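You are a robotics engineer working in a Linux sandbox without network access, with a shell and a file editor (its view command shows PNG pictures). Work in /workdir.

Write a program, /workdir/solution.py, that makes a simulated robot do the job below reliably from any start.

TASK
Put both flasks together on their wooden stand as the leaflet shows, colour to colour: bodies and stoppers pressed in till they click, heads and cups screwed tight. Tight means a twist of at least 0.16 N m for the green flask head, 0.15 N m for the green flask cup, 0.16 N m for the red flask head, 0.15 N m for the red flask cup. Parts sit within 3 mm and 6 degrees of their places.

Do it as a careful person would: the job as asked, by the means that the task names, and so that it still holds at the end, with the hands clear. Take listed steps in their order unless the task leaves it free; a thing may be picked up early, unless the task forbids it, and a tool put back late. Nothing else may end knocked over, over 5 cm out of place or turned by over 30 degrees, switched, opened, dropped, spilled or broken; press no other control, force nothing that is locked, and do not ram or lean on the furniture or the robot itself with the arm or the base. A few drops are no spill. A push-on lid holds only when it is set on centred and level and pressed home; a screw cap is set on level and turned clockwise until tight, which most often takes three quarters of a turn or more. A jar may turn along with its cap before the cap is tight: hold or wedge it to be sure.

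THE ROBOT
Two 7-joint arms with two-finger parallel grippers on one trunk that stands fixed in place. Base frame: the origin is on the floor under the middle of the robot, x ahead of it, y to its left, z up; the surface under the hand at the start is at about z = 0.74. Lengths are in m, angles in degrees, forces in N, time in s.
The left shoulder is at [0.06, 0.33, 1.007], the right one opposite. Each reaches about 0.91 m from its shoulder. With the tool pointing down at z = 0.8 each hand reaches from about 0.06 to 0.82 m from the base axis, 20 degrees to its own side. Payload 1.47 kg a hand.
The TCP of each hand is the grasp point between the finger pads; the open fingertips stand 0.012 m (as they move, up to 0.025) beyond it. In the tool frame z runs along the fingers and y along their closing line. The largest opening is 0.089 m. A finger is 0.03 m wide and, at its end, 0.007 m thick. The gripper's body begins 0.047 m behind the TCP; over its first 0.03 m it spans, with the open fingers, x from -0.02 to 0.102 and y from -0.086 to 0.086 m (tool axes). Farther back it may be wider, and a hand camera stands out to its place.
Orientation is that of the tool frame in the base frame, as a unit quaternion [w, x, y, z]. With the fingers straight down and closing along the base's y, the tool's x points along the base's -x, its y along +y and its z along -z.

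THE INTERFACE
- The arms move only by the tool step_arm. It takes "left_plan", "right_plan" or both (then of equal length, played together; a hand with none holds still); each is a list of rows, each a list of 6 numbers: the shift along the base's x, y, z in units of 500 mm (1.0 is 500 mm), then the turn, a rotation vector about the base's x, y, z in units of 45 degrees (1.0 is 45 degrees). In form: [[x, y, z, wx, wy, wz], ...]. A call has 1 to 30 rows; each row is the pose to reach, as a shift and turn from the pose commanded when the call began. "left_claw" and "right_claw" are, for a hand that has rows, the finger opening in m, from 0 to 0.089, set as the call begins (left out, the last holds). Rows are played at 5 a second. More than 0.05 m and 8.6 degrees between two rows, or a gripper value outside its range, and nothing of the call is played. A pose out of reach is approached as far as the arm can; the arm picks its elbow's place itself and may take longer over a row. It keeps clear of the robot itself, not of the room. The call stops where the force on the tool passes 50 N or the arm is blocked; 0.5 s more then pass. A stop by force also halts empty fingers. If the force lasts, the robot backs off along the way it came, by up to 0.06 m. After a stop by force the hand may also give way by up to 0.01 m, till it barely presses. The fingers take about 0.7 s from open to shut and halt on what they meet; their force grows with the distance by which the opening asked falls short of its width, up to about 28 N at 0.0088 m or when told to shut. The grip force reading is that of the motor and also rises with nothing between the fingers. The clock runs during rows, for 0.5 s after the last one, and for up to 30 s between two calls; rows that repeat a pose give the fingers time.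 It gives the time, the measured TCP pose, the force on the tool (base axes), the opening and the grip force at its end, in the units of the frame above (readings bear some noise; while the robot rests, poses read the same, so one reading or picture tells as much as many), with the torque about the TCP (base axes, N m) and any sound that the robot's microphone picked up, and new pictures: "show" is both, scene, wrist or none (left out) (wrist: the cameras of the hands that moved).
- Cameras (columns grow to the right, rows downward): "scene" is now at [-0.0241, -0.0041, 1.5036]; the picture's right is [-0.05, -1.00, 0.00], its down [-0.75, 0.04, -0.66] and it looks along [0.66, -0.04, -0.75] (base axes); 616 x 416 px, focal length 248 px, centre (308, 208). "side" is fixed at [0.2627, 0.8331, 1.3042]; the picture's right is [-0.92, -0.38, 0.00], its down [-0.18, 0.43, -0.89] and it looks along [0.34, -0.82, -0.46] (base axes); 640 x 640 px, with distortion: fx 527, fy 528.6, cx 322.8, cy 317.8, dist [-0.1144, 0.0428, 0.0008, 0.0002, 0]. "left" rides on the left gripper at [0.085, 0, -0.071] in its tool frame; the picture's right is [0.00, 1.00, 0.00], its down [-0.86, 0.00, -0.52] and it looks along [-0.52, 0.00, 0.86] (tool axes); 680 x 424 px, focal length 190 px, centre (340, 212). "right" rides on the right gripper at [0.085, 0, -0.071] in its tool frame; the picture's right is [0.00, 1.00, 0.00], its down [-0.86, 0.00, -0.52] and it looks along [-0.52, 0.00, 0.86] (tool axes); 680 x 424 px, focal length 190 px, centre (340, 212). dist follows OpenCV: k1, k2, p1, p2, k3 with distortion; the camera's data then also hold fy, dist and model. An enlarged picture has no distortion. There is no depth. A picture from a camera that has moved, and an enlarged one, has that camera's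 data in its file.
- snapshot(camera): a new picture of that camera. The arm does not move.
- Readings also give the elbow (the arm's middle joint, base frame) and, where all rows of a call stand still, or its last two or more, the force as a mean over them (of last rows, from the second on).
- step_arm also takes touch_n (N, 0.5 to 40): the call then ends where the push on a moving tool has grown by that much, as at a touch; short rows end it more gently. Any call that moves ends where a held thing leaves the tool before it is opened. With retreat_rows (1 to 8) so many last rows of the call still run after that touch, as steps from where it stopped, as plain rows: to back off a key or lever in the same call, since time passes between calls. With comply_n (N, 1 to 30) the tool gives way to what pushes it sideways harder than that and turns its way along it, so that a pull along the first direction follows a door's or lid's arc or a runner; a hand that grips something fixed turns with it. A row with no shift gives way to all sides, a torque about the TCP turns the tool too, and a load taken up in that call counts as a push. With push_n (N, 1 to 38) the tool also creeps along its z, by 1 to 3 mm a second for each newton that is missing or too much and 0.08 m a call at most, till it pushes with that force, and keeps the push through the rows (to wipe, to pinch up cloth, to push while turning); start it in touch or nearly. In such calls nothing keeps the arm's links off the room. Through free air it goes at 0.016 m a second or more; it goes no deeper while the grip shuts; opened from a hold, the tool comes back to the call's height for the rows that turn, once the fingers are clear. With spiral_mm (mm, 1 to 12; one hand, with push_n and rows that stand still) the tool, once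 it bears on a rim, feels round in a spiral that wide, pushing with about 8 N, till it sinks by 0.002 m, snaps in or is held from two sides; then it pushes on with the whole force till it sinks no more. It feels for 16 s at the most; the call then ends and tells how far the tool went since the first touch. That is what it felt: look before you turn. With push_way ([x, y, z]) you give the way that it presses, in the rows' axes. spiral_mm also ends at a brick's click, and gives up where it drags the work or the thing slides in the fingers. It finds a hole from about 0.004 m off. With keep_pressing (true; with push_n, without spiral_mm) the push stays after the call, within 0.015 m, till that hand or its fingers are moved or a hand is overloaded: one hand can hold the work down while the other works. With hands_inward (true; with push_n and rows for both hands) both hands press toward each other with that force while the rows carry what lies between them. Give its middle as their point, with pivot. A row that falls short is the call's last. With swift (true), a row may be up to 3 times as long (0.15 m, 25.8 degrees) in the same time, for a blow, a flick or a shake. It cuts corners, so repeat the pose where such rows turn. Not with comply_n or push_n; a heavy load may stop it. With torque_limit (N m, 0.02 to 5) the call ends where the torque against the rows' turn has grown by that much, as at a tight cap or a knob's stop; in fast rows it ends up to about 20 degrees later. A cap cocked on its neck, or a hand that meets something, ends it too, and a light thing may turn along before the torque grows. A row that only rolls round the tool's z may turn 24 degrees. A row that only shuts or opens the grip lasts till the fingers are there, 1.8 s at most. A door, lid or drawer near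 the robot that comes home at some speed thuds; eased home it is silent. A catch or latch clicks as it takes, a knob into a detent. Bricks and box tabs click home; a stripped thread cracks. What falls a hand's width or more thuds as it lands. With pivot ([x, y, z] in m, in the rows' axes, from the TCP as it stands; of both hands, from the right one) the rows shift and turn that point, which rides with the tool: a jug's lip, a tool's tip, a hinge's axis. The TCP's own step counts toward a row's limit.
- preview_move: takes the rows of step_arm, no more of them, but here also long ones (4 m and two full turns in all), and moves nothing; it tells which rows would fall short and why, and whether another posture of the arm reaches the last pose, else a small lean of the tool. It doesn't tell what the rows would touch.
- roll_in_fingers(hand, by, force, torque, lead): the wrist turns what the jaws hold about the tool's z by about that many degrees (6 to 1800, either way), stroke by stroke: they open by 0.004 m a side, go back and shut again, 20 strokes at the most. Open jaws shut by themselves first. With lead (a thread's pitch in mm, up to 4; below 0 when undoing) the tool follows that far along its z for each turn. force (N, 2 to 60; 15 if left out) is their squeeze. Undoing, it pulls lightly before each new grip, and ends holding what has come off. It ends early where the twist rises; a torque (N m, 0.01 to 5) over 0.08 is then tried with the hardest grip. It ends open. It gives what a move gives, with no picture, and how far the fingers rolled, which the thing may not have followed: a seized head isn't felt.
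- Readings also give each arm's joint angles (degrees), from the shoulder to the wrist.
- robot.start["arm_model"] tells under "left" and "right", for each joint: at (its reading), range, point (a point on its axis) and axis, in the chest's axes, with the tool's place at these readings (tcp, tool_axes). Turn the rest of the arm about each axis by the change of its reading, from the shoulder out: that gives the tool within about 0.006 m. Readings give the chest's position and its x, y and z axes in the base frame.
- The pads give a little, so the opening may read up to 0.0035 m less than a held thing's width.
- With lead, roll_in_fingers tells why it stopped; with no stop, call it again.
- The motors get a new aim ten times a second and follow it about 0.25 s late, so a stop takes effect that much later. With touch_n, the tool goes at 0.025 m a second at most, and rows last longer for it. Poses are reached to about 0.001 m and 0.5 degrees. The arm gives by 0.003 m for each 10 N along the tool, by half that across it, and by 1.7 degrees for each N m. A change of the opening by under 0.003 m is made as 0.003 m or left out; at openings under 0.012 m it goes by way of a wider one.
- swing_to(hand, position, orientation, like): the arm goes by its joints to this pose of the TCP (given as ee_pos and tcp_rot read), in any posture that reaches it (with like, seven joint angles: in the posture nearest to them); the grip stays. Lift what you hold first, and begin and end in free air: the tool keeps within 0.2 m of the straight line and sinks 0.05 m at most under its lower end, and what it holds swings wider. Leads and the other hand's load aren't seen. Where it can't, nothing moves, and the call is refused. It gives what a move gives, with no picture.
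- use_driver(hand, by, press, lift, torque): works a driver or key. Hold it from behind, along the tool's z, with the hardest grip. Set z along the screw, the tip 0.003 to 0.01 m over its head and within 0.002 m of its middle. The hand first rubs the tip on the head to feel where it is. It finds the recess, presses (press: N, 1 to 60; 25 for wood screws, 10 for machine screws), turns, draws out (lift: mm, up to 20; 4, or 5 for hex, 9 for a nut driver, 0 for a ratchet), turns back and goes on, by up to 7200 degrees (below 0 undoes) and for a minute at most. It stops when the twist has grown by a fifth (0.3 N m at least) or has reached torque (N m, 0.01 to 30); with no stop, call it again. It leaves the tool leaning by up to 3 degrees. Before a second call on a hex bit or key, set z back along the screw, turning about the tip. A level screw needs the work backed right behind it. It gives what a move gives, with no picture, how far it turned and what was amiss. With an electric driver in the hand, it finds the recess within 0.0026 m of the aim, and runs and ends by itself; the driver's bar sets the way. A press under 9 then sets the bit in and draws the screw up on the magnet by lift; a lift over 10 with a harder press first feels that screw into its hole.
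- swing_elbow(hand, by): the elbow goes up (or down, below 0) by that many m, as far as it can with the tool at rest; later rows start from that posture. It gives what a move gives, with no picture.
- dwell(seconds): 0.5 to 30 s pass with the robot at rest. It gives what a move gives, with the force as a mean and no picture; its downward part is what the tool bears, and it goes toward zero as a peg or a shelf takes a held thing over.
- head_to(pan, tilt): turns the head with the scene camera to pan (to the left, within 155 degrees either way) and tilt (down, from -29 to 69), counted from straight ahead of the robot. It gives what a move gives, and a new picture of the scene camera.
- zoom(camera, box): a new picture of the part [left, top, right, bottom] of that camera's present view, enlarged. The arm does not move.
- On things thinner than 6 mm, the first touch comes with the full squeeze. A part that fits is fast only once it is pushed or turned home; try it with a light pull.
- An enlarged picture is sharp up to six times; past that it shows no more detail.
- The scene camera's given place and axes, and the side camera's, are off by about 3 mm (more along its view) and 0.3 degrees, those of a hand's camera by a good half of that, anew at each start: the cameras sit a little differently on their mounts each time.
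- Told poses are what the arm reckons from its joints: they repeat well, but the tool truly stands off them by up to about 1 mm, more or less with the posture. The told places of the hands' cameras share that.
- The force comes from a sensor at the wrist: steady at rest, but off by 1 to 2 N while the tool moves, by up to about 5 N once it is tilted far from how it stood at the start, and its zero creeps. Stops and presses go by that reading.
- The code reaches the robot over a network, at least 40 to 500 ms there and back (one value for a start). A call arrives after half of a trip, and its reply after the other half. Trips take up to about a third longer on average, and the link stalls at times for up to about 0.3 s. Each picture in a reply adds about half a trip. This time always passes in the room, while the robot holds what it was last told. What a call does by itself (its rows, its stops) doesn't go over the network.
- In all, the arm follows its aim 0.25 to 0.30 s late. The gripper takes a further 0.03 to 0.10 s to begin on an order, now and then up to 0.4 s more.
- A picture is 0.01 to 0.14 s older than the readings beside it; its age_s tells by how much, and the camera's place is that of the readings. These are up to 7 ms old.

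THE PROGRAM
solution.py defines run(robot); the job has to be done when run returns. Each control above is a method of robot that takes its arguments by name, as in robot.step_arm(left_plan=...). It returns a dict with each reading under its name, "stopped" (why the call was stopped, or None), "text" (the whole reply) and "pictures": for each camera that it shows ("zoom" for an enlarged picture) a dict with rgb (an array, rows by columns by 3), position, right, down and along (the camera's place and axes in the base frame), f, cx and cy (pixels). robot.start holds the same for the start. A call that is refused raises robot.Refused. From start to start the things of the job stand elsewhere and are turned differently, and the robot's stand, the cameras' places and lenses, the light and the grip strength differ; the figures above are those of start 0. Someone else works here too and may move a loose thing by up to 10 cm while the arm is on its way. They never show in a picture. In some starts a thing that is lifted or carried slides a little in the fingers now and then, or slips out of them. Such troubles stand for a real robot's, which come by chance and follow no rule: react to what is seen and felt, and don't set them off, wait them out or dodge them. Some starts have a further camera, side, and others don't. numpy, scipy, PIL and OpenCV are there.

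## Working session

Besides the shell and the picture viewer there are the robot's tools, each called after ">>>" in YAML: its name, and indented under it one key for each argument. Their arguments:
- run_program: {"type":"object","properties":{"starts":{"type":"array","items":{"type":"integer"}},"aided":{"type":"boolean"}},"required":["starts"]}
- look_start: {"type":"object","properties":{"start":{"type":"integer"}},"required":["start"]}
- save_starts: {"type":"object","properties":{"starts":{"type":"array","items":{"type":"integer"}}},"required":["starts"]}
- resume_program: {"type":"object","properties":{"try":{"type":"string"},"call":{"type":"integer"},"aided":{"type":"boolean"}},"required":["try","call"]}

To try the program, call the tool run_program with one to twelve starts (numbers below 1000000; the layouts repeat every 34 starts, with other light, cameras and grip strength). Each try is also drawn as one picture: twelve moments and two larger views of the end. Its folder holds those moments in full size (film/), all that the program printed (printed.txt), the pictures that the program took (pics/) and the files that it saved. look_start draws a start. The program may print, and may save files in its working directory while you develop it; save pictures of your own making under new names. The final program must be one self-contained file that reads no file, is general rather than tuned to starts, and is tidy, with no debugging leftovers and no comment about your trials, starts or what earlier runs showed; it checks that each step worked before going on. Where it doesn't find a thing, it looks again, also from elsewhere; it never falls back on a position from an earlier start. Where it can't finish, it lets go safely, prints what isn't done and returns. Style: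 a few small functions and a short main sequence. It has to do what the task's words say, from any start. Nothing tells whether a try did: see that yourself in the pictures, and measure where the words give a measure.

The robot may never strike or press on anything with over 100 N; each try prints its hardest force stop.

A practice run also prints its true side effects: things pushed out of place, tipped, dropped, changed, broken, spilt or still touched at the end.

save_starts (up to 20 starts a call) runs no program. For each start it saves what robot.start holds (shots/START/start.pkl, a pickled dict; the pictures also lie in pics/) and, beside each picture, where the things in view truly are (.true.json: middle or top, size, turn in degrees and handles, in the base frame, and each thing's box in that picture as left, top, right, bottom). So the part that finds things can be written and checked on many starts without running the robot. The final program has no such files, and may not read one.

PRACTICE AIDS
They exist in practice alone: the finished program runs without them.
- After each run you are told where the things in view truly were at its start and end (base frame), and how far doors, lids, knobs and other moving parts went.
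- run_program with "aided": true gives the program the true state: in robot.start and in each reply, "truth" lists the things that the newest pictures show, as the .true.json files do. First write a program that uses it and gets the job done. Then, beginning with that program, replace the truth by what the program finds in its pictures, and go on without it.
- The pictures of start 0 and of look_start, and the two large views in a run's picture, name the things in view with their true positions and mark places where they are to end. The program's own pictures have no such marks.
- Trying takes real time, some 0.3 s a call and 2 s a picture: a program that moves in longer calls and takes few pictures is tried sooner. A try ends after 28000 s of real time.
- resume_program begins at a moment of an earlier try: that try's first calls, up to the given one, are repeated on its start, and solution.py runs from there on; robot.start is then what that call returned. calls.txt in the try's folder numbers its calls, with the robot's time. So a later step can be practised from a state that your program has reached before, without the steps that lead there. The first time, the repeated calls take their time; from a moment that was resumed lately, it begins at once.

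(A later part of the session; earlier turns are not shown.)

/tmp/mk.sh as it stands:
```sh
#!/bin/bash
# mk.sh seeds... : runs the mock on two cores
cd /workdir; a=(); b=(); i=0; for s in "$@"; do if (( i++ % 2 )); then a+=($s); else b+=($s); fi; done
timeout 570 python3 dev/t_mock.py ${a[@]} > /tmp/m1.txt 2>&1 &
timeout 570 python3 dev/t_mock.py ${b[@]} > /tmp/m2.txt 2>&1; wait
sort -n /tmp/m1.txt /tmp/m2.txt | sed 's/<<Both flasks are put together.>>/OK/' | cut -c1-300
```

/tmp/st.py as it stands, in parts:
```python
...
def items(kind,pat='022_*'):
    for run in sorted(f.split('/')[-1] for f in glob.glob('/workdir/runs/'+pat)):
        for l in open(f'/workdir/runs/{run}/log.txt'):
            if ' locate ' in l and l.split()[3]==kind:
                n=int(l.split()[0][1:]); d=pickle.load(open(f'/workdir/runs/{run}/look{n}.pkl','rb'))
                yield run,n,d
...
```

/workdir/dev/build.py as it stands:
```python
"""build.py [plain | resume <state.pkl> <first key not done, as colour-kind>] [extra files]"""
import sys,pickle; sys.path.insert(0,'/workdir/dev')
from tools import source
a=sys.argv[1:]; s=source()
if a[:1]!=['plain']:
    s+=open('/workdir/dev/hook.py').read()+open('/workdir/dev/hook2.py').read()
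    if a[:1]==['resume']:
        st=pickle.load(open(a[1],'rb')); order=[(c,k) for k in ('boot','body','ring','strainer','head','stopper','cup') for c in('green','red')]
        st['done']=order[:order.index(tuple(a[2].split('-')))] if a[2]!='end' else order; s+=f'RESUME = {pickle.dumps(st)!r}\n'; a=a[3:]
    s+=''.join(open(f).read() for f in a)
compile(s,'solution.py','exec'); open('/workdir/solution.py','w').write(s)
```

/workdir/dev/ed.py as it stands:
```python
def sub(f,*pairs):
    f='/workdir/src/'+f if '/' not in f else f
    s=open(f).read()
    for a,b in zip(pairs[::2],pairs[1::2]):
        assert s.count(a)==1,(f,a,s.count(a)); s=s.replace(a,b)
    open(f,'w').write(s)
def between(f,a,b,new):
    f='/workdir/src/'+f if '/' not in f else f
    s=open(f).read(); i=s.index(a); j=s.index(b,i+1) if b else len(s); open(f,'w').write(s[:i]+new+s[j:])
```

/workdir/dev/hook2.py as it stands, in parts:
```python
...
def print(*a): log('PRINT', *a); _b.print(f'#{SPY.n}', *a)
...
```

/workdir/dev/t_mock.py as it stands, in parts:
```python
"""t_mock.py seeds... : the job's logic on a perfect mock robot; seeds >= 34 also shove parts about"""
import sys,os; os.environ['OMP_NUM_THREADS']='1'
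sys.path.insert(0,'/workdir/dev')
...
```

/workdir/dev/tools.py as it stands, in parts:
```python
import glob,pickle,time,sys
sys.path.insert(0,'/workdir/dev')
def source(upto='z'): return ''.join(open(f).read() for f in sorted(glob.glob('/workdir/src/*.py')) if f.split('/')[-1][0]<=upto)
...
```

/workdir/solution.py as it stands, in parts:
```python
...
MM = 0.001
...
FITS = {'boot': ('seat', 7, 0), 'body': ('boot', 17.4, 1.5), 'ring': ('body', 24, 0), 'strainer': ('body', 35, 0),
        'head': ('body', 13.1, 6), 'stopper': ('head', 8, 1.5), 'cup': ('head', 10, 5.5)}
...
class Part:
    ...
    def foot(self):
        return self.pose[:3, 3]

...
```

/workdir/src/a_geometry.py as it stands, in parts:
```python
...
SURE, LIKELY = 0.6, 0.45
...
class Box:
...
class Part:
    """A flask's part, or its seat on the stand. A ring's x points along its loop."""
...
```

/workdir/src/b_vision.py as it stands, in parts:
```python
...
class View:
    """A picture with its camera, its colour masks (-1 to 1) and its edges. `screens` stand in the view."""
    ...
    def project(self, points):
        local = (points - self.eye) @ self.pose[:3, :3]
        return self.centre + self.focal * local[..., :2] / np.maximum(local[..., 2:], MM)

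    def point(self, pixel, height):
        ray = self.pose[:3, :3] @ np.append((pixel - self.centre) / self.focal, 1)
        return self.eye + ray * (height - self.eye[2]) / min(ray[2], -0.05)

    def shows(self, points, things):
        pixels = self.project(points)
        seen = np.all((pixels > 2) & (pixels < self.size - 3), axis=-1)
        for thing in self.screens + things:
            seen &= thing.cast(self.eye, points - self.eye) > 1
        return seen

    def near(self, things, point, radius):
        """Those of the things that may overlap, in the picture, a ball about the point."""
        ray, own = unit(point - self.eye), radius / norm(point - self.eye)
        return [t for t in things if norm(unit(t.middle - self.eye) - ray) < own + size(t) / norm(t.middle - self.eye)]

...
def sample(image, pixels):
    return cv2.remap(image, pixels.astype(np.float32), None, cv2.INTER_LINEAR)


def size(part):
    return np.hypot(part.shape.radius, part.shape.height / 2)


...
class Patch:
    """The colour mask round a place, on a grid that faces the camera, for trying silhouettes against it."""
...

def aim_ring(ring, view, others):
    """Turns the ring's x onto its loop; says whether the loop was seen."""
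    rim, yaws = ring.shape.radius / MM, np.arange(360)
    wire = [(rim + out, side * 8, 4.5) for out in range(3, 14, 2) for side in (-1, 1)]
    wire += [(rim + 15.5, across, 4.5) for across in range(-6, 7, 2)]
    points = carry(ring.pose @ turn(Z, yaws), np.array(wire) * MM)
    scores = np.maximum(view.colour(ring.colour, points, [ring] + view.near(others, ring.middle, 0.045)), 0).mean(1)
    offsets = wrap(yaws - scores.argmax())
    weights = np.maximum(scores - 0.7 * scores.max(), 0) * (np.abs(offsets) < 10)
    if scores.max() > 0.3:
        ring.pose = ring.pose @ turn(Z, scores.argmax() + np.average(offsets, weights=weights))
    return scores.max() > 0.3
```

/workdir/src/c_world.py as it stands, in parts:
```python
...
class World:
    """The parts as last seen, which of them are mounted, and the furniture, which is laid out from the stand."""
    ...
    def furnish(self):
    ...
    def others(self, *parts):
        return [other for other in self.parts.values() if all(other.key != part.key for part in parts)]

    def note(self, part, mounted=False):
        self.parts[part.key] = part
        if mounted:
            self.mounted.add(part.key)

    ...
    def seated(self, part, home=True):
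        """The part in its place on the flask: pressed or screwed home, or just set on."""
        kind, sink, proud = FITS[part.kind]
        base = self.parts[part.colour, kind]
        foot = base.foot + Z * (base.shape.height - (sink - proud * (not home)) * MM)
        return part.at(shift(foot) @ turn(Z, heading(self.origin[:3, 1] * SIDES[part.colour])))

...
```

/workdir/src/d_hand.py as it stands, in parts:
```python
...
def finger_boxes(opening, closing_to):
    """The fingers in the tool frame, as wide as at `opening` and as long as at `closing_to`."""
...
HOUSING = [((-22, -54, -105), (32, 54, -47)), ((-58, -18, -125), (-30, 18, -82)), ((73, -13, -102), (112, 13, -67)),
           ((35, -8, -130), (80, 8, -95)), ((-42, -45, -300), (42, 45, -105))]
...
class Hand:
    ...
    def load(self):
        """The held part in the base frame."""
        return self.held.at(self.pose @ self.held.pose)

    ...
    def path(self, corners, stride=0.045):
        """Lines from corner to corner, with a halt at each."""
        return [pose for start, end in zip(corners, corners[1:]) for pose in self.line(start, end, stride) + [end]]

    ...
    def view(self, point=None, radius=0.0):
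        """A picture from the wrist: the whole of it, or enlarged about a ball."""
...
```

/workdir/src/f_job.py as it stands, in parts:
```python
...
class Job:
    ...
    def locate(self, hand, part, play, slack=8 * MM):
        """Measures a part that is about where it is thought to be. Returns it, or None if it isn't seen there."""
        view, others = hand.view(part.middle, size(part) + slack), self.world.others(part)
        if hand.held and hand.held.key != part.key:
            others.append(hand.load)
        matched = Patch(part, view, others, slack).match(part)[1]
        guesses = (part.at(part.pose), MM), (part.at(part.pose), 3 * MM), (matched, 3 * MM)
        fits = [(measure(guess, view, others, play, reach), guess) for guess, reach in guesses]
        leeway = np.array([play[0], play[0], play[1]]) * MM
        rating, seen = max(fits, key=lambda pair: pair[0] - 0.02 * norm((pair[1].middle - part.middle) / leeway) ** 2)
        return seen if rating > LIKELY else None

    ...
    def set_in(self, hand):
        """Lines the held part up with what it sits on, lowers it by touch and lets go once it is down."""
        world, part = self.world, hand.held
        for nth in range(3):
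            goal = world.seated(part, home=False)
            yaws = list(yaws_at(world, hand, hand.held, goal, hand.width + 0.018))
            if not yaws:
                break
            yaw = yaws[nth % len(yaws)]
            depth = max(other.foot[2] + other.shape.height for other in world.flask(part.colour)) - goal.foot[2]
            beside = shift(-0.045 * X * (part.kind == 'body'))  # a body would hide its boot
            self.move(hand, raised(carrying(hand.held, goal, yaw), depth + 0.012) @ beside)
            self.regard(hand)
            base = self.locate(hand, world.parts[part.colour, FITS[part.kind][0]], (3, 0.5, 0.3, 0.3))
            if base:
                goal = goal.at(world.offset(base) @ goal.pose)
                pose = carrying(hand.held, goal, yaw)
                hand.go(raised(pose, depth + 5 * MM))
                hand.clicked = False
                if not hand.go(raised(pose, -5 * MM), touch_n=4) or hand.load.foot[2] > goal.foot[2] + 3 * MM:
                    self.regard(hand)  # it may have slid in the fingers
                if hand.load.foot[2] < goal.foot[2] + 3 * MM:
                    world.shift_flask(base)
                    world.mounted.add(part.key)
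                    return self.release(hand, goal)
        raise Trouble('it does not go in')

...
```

```bash
cd /workdir; grep -n "locate red strainer" runs/039_start132/log.txt | head -4 | cut -c1-140; cat > /tmp/e4.py <<'EOF'
import sys; sys.path.insert(0,'/workdir/dev')
from ed import *
sub('b_vision.py','''def aim_ring(ring, view, others):''','''def lacks_colour(part, view, others):
    """Whether the part's painted faces, as far as they are in sight, mostly show something else."""
    rays = Patch(part, view, [], 0).rays
    hits = part.hits(view.eye, rays)
    points = view.eye + (rays * hits.min(-1, keepdims=True))[np.isfinite(hits).any(-1) & part.shape.painted[hits.argmin(-1)]]
    points = points[view.shows(points, others)]
    return sample(view.paint[part.colour], view.project(points)[None]).mean() if len(points) > 20 else 9


def aim_ring(ring, view, others):''')
EOF
cp src/b_vision.py /tmp/b_keep.py; python3 /tmp/e4.py; cat > /tmp/t5.py <<'EOF'
import sys,os; os.environ['OMP_NUM_THREADS']='1'; sys.path.insert(0,'/workdir/dev')
from tools import *
ns={}; exec(source(),ns); globals().update(ns)
from collections import defaultdict
R=defaultdict(list)
for f in glob.glob('/workdir/runs/02[58]_*/look*.pkl')+glob.glob('/workdir/runs/03[459]_*/look*.pkl'):
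    d=pickle.load(open(f,'rb'))
    if d['tag']!='locate' or d['seen'] is None: continue
    p=dict(d['pic']); p['rgb']=cv2.imdecode(p['rgb'],1)
    v=View(p,d['pose']@d['mount'],[Box(*c,d['pose']) for c in finger_boxes(d['width'],d['width'])+HOUSING[:1]])
    part=Part(*d['key'],d['seen']); others=[Part(*k,q) for k,q in d['parts'].items() if k!=d['key']]
    if d['held'] and d['held'][0]!=d['key']: others.append(Part(*d['held'][0],d['pose']@d['held'][1]))
    R[d['key'][1],d['key'][0],tuple(d['play'])==(3,3,2,2)].append((round(float(lacks_colour(part,v,v.near(others,part.middle,size(part)))),2),f[14:-4].replace('_start','_').replace('/look','#')))
for k in sorted(R): x=sorted(R[k]); print(k,len(x),'median',x[len(x)//2][0],x[:4] if x[0][0]<0.3 else x[0][0])
EOF
time python3 /tmp/t5.py; cp src/b_vision.py /tmp/b_stat.py; cp /tmp/b_keep.py src/b_vision.py
```

```text
48:   #43 locate red strainer 0.81 moved [ 6.5  0.6 -4.6] [ 659.5 -147.4  888. ] t0.5 ERR [ 157.5 -107.4  124. ] t68
50:   #45 locate red strainer 0.80 moved [ 1.   4.8 -4.4] [ 654.  -143.2  888.2] t0.4 ERR [ 152.  -103.2  124.2] t68
53:   #48 locate red strainer 0.69 moved [ 2.5 -6.9 -5.4] [ 655.5 -154.9  887.2] t0.6 ERR [ 153.5 -114.9  123.2] t68
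73:   #62 locate red strainer 0.91 moved [ 0.7 -2.4 -1.2] [353.9  -3.  785.7] t2.8 ERR [-1.1 -0.  -2.3] t4
('body', 'green', False) 176 median 0.72 [(-0.68, '025_31#117'), (-0.66, '025_4#138'), (-0.63, '028_71#151'), (-0.63, '028_95#139')]
('body', 'green', True) 48 median 0.37 [(0.09, '025_10#129'), (0.13, '025_10#145'), (0.13, '028_93#132'), (0.14, '025_31#138')]
('body', 'red', False) 186 median 0.8 [(-0.82, '025_7#224'), (-0.79, '025_30#308'), (-0.75, '025_4#204'), (-0.71, '028_83#189')]
('body', 'red', True) 50 median 0.51 0.34
('boot', 'green', False) 52 median 0.92 0.43
('boot', 'green', True) 24 median 0.9 0.86
('boot', 'red', False) 50 median 0.9 0.45
('boot', 'red', True) 24 median 0.94 0.69
('cup', 'green', False) 34 median 0.95 0.6
('cup', 'green', True) 126 median 0.97 0.93
('cup', 'red', False) 36 median 0.97 0.67
('cup', 'red', True) 151 median 0.97 0.88
('head', 'green', False) 79 median 0.93 0.78
('head', 'green', True) 54 median 0.96 0.93
('head', 'red', False) 81 median 0.91 0.45
('head', 'red', True) 58 median 0.95 0.82
('ring', 'green', False) 24 median 0.84 0.76
('ring', 'green', True) 24 median 0.88 0.78
('ring', 'red', False) 34 median 0.85 0.65
('ring', 'red', True) 27 median 0.87 0.67
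('seat', 'green', False) 147 median 0.99 0.86
('seat', 'red', False) 144 median 1.0 0.96
('stopper', 'green', False) 31 median 0.83 [(0.15, '025_32#420'), (0.49, '025_7#444'), (0.52, '039_132#219'), (0.54, '028_97#407')]
('stopper', 'green', True) 50 median 1.0 0.99
('stopper', 'red', False) 30 median 0.92 [(0.15, '025_7#472'), (0.8, '025_4#442'), (0.84, '028_71#602'), (0.85, '025_8#375')]
('stopper', 'red', True) 54 median 1.0 0.99
('strainer', 'green', False) 33 median 0.86 0.4
('strainer', 'green', True) 26 median 0.94 0.89
('strainer', 'red', False) 42 median 0.8 0.37
('strainer', 'red', True) 29 median 0.91 [(-0.61, '039_132#43'), (-0.61, '039_132#45'), (-0.57, '039_132#48'), (0.78, '025_7#361')]
real	1m10.743s
user	1m1.783s
sys	0m5.662s
```

```bash
cd /workdir; cat > /tmp/e6.py <<'EOF'
import sys; sys.path.insert(0,'/workdir/dev')
from ed import *
sub('b_vision.py','''def aim_ring(ring, view, others):''','''def lacks_colour(part, view, others):
    """Whether the part's painted faces, as far as they are in sight, show something else. A body's may be covered."""
    rays = Patch(part, view, [], 0).rays.reshape(-1, 3)
    hits = part.hits(view.eye, rays)
    painted = np.isfinite(hits.min(1)) & part.shape.painted[hits.argmin(1)]
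    points = view.eye + rays[painted] * hits[painted].min(1, keepdims=True)
    pixels = view.project(points[view.shows(points, others)])
    return part.kind != 'body' and len(pixels) > 20 and sample(view.paint[part.colour], pixels[None]).mean() < -0.25


def aim_ring(ring, view, others):''')
sub('f_job.py','return seen if rating > LIKELY else None','return seen if rating > LIKELY and not lacks_colour(seen, view, others) else None')
EOF
python3 /tmp/e6.py; cat > /tmp/t7.py <<'EOF'
import sys,os; os.environ['OMP_NUM_THREADS']='1'; sys.path.insert(0,'/workdir/dev')
from tools import *
ns={}; exec(source(),ns); globals().update(ns)
from collections import defaultdict
R=defaultdict(list); rat=[]
m=measure
def spy(*a): r=m(*a); rat.append(r); return r
ns['measure']=spy
class H: held=None
for f in glob.glob('/workdir/runs/025_*/look*.pkl')+glob.glob('/workdir/runs/039_*/look*.pkl'):
    d=pickle.load(open(f,'rb'))
    if d['tag']!='locate' or d['seen'] is None or tuple(d['play'])!=(3,3,2,2) or d['key'][1] not in('body','ring','strainer'): continue
    p=dict(d['pic']); p['rgb']=cv2.imdecode(p['rgb'],1)
    v=View(p,d['pose']@d['mount'],[Box(*c,d['pose']) for c in finger_boxes(d['width'],d['width'])+HOUSING[:1]])
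    j=Job.__new__(Job); w=j.world=World()
    for k,q in d['parts'].items(): w.note(Part(*k,q))
    w.furnish(); h=H(); h.view=lambda *a:v
    for kind in {'body':['ring'],'ring':['ring','strainer'],'strainer':['strainer']}[d['key'][1]]:
        goal=w.seated(Part(d['key'][0],kind)); del rat[:]
        s=j.locate(h,goal,(3,3,2,2))
        R[kind,'present' if kind==d['key'][1] else 'absent'].append((s is not None,max(rat),s and (s.foot-goal.foot)[2]*1e3,s and kind=='ring' and aim_ring(s,v,w.others(s))))
for k,x in sorted(R.items()): print(k,len(x),'seen',sum(a[0] for a in x),'ratings %.2f..%.2f'%(min(a[1] for a in x),max(a[1] for a in x)),'dz',np.array([a[2] for a in x if a[0]][:12]),'loop',sum(bool(a[3]) for a in x))
EOF
python3 /tmp/t7.py
```

```text
('ring', 'absent') 48 seen 0 ratings 0.21..0.40 dz [] loop 0
('ring', 'present') 26 seen 26 ratings 0.71..0.88 dz [ 0.7  0.9  0.1  0.6  1.3  0.3  1.3  0.7  1.  -0.   0.6  0.1] loop 26
('strainer', 'absent') 26 seen 0 ratings 0.61..1.04 dz [] loop 0
('strainer', 'present') 30 seen 27 ratings 0.69..1.70 dz [ 0.6  0.8 -0.3  0.3  1.   0.7  1.6  0.8  0.   1.8  0.6 -0.2] loop 0
```

```bash
cd /workdir; python3 - <<'EOF'
for s,lo,hi in ((124,50,130),(129,230,380)):
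    L=[l.split() for l in open(f'/workdir/runs/037_start{s}/calls.txt') if l[0].isdigit()]
    a={'step_arm':'.','zoom':'z','snapshot':'S','preview_move':'p','swing_to':'w','roll_in_fingers':'R'}
    out=''
    for l in L[lo-1:hi]:
        n=int(l[0])
        if n%50==0 or n==lo: out+=f'\n[{n} t{l[1]}] '
        out+=a.get(l[3],'?')
    print(s,out)
EOF
ls runs/037_start124/pics | grep png | awk -F_ '$1>60 && $1<=135' | tr '\n' ' '; echo; ls runs/037_start129/pics | grep png | awk -F_ '$1>260 && $1<=400' | tr '\n' ' '
```

```text
124 
[50 t74.6] zzzzzzwSzzzzwp.zp.....zz..z..zz..z..zz..zp..zp....
[100 t161.0] .wp.zp.....zz....z.wp.zp.....zz
129 
[230 t393.1] ..zp.....wp.zp......
[250 t428.9] zz....z.wp.zp.....zz..z..zz..z..zz..zp..zp....wp.z
[300 t514.8] p.....zz....z.wp.zp...p..zp.....wp.zp.....zz..z..z
[350 t605.8] z..z..zz..zp..zp....wp.zp.....z
061_right.png 062_zoom.png 063_zoom.png 064_zoom.png 065_zoom.png 066_zoom.png 067_zoom.png 070_right.png 071_zoom.png 072_zoom.png 073_zoom.png 074_zoom.png 079_zoom.png 088_zoom.png 089_zoom.png 092_zoom.png 096_zoom.png 097_zoom.png 100_zoom.png 104_zoom.png 105_zoom.png 108_zoom.png 113_zoom.png 125_zoom.png 133_zoom.png 134_zoom.png 
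267_zoom.png 278_zoom.png 287_zoom.png 288_zoom.png 293_zoom.png 299_zoom.png 306_zoom.png 307_zoom.png 310_zoom.png 314_zoom.png 315_zoom.png 318_zoom.png 321_zoom.png 322_zoom.png 325_zoom.png 330_zoom.png 339_zoom.png 347_zoom.png 348_zoom.png 353_zoom.png 358_zoom.png 367_zoom.png 377_zoom.png 385_zoom.png 386_zoom.png 389_zoom.png 392_zoom.png 393_zoom.png 396_zoom.png 399_zoom.png 400_zoom.png 
```

```bash
cd /workdir; python3 - <<'EOF'
from PIL import Image, ImageDraw
import json
fs=[('124',n) for n in('079','088','089','092','096','097','100','133')]+[('129',n) for n in('299','306','307','310','314','318','347','353')]
W=Image.new('RGB',(4*390,4*244))
for i,(s,n) in enumerate(fs):
    f=f'/workdir/runs/037_start{s}/pics/{n}_zoom'; im=Image.open(f+'.png').convert('RGB').point(lambda v:255*(v/255)**0.7).resize((390,244),Image.LANCZOS); j=json.load(open(f+'.json'))
    ImageDraw.Draw(im).text((3,3),f'{s} {n} z{j["position"][2]:.4f}',fill='yellow'); W.paste(im,(i%4*390,i//4*244))
W.save('/tmp/o.png')
EOF
```

```text
(no output)
```

View /tmp/o.png

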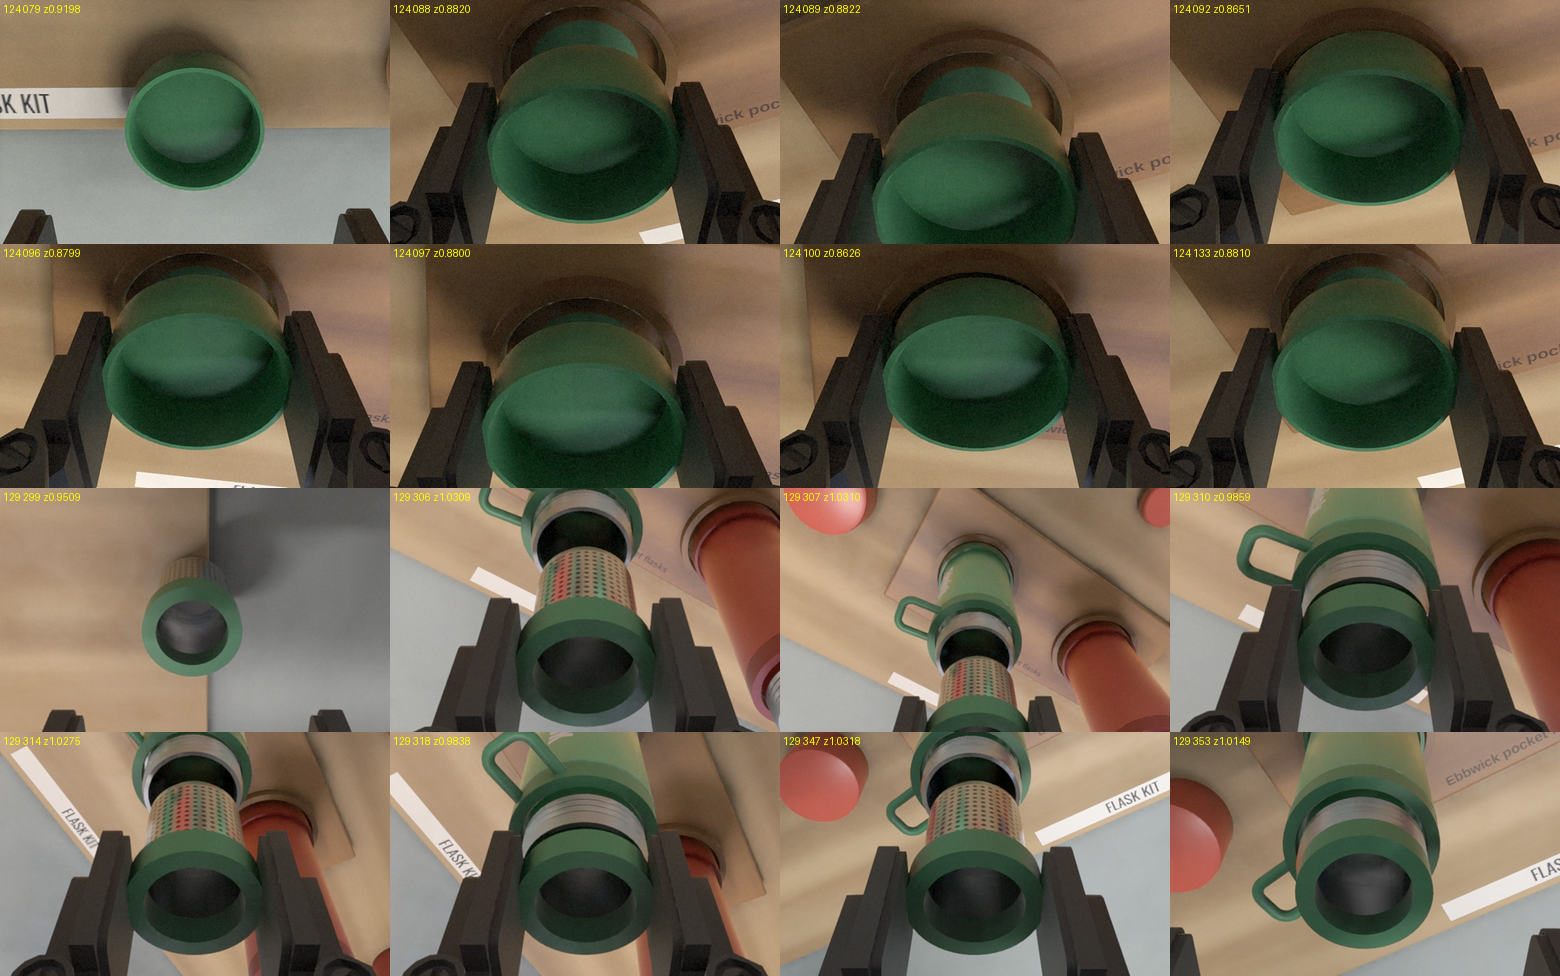

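```bash
cd /workdir; cat > /tmp/e8.py <<'EOF'
import sys; sys.path.insert(0,'/workdir/dev')
from ed import *
sub('f_job.py','''        world, part = self.world, hand.held
''','''        world, part = self.world, hand.held
        under, sink, proud = FITS[part.kind]
        slack = np.clip((sink - proud) / 2, 3, 6) * MM  # from so high over its place it slides in by itself
''','world.parts[part.colour, FITS[part.kind][0]], (3, 0.5','world.parts[part.colour, under], (3, 0.5',
'or hand.load.foot[2] > goal.foot[2] + 3 * MM:','or hand.load.foot[2] > goal.foot[2] + slack:',
'if hand.load.foot[2] < goal.foot[2] + 3 * MM:','if hand.load.foot[2] < goal.foot[2] + slack:')
EOF
python3 /tmp/e8.py; /tmp/mk.sh 31 32 1003 1009 | cut -c1-20,110-; python3 dev/build.py plain; awk 'length>120' solution.py; wc -l solution.py; cp solution.py /tmp/solution_040.py
```

```text
31 19s t659 swings 6
32 45s t704 swings 6
1003 34s t711 swings-cup*; <<green cup>> <<red strainer>> OK
1009 38s t740 swingsarch*; <<green ring>> <<green body>> OK
1447 solution.py
```

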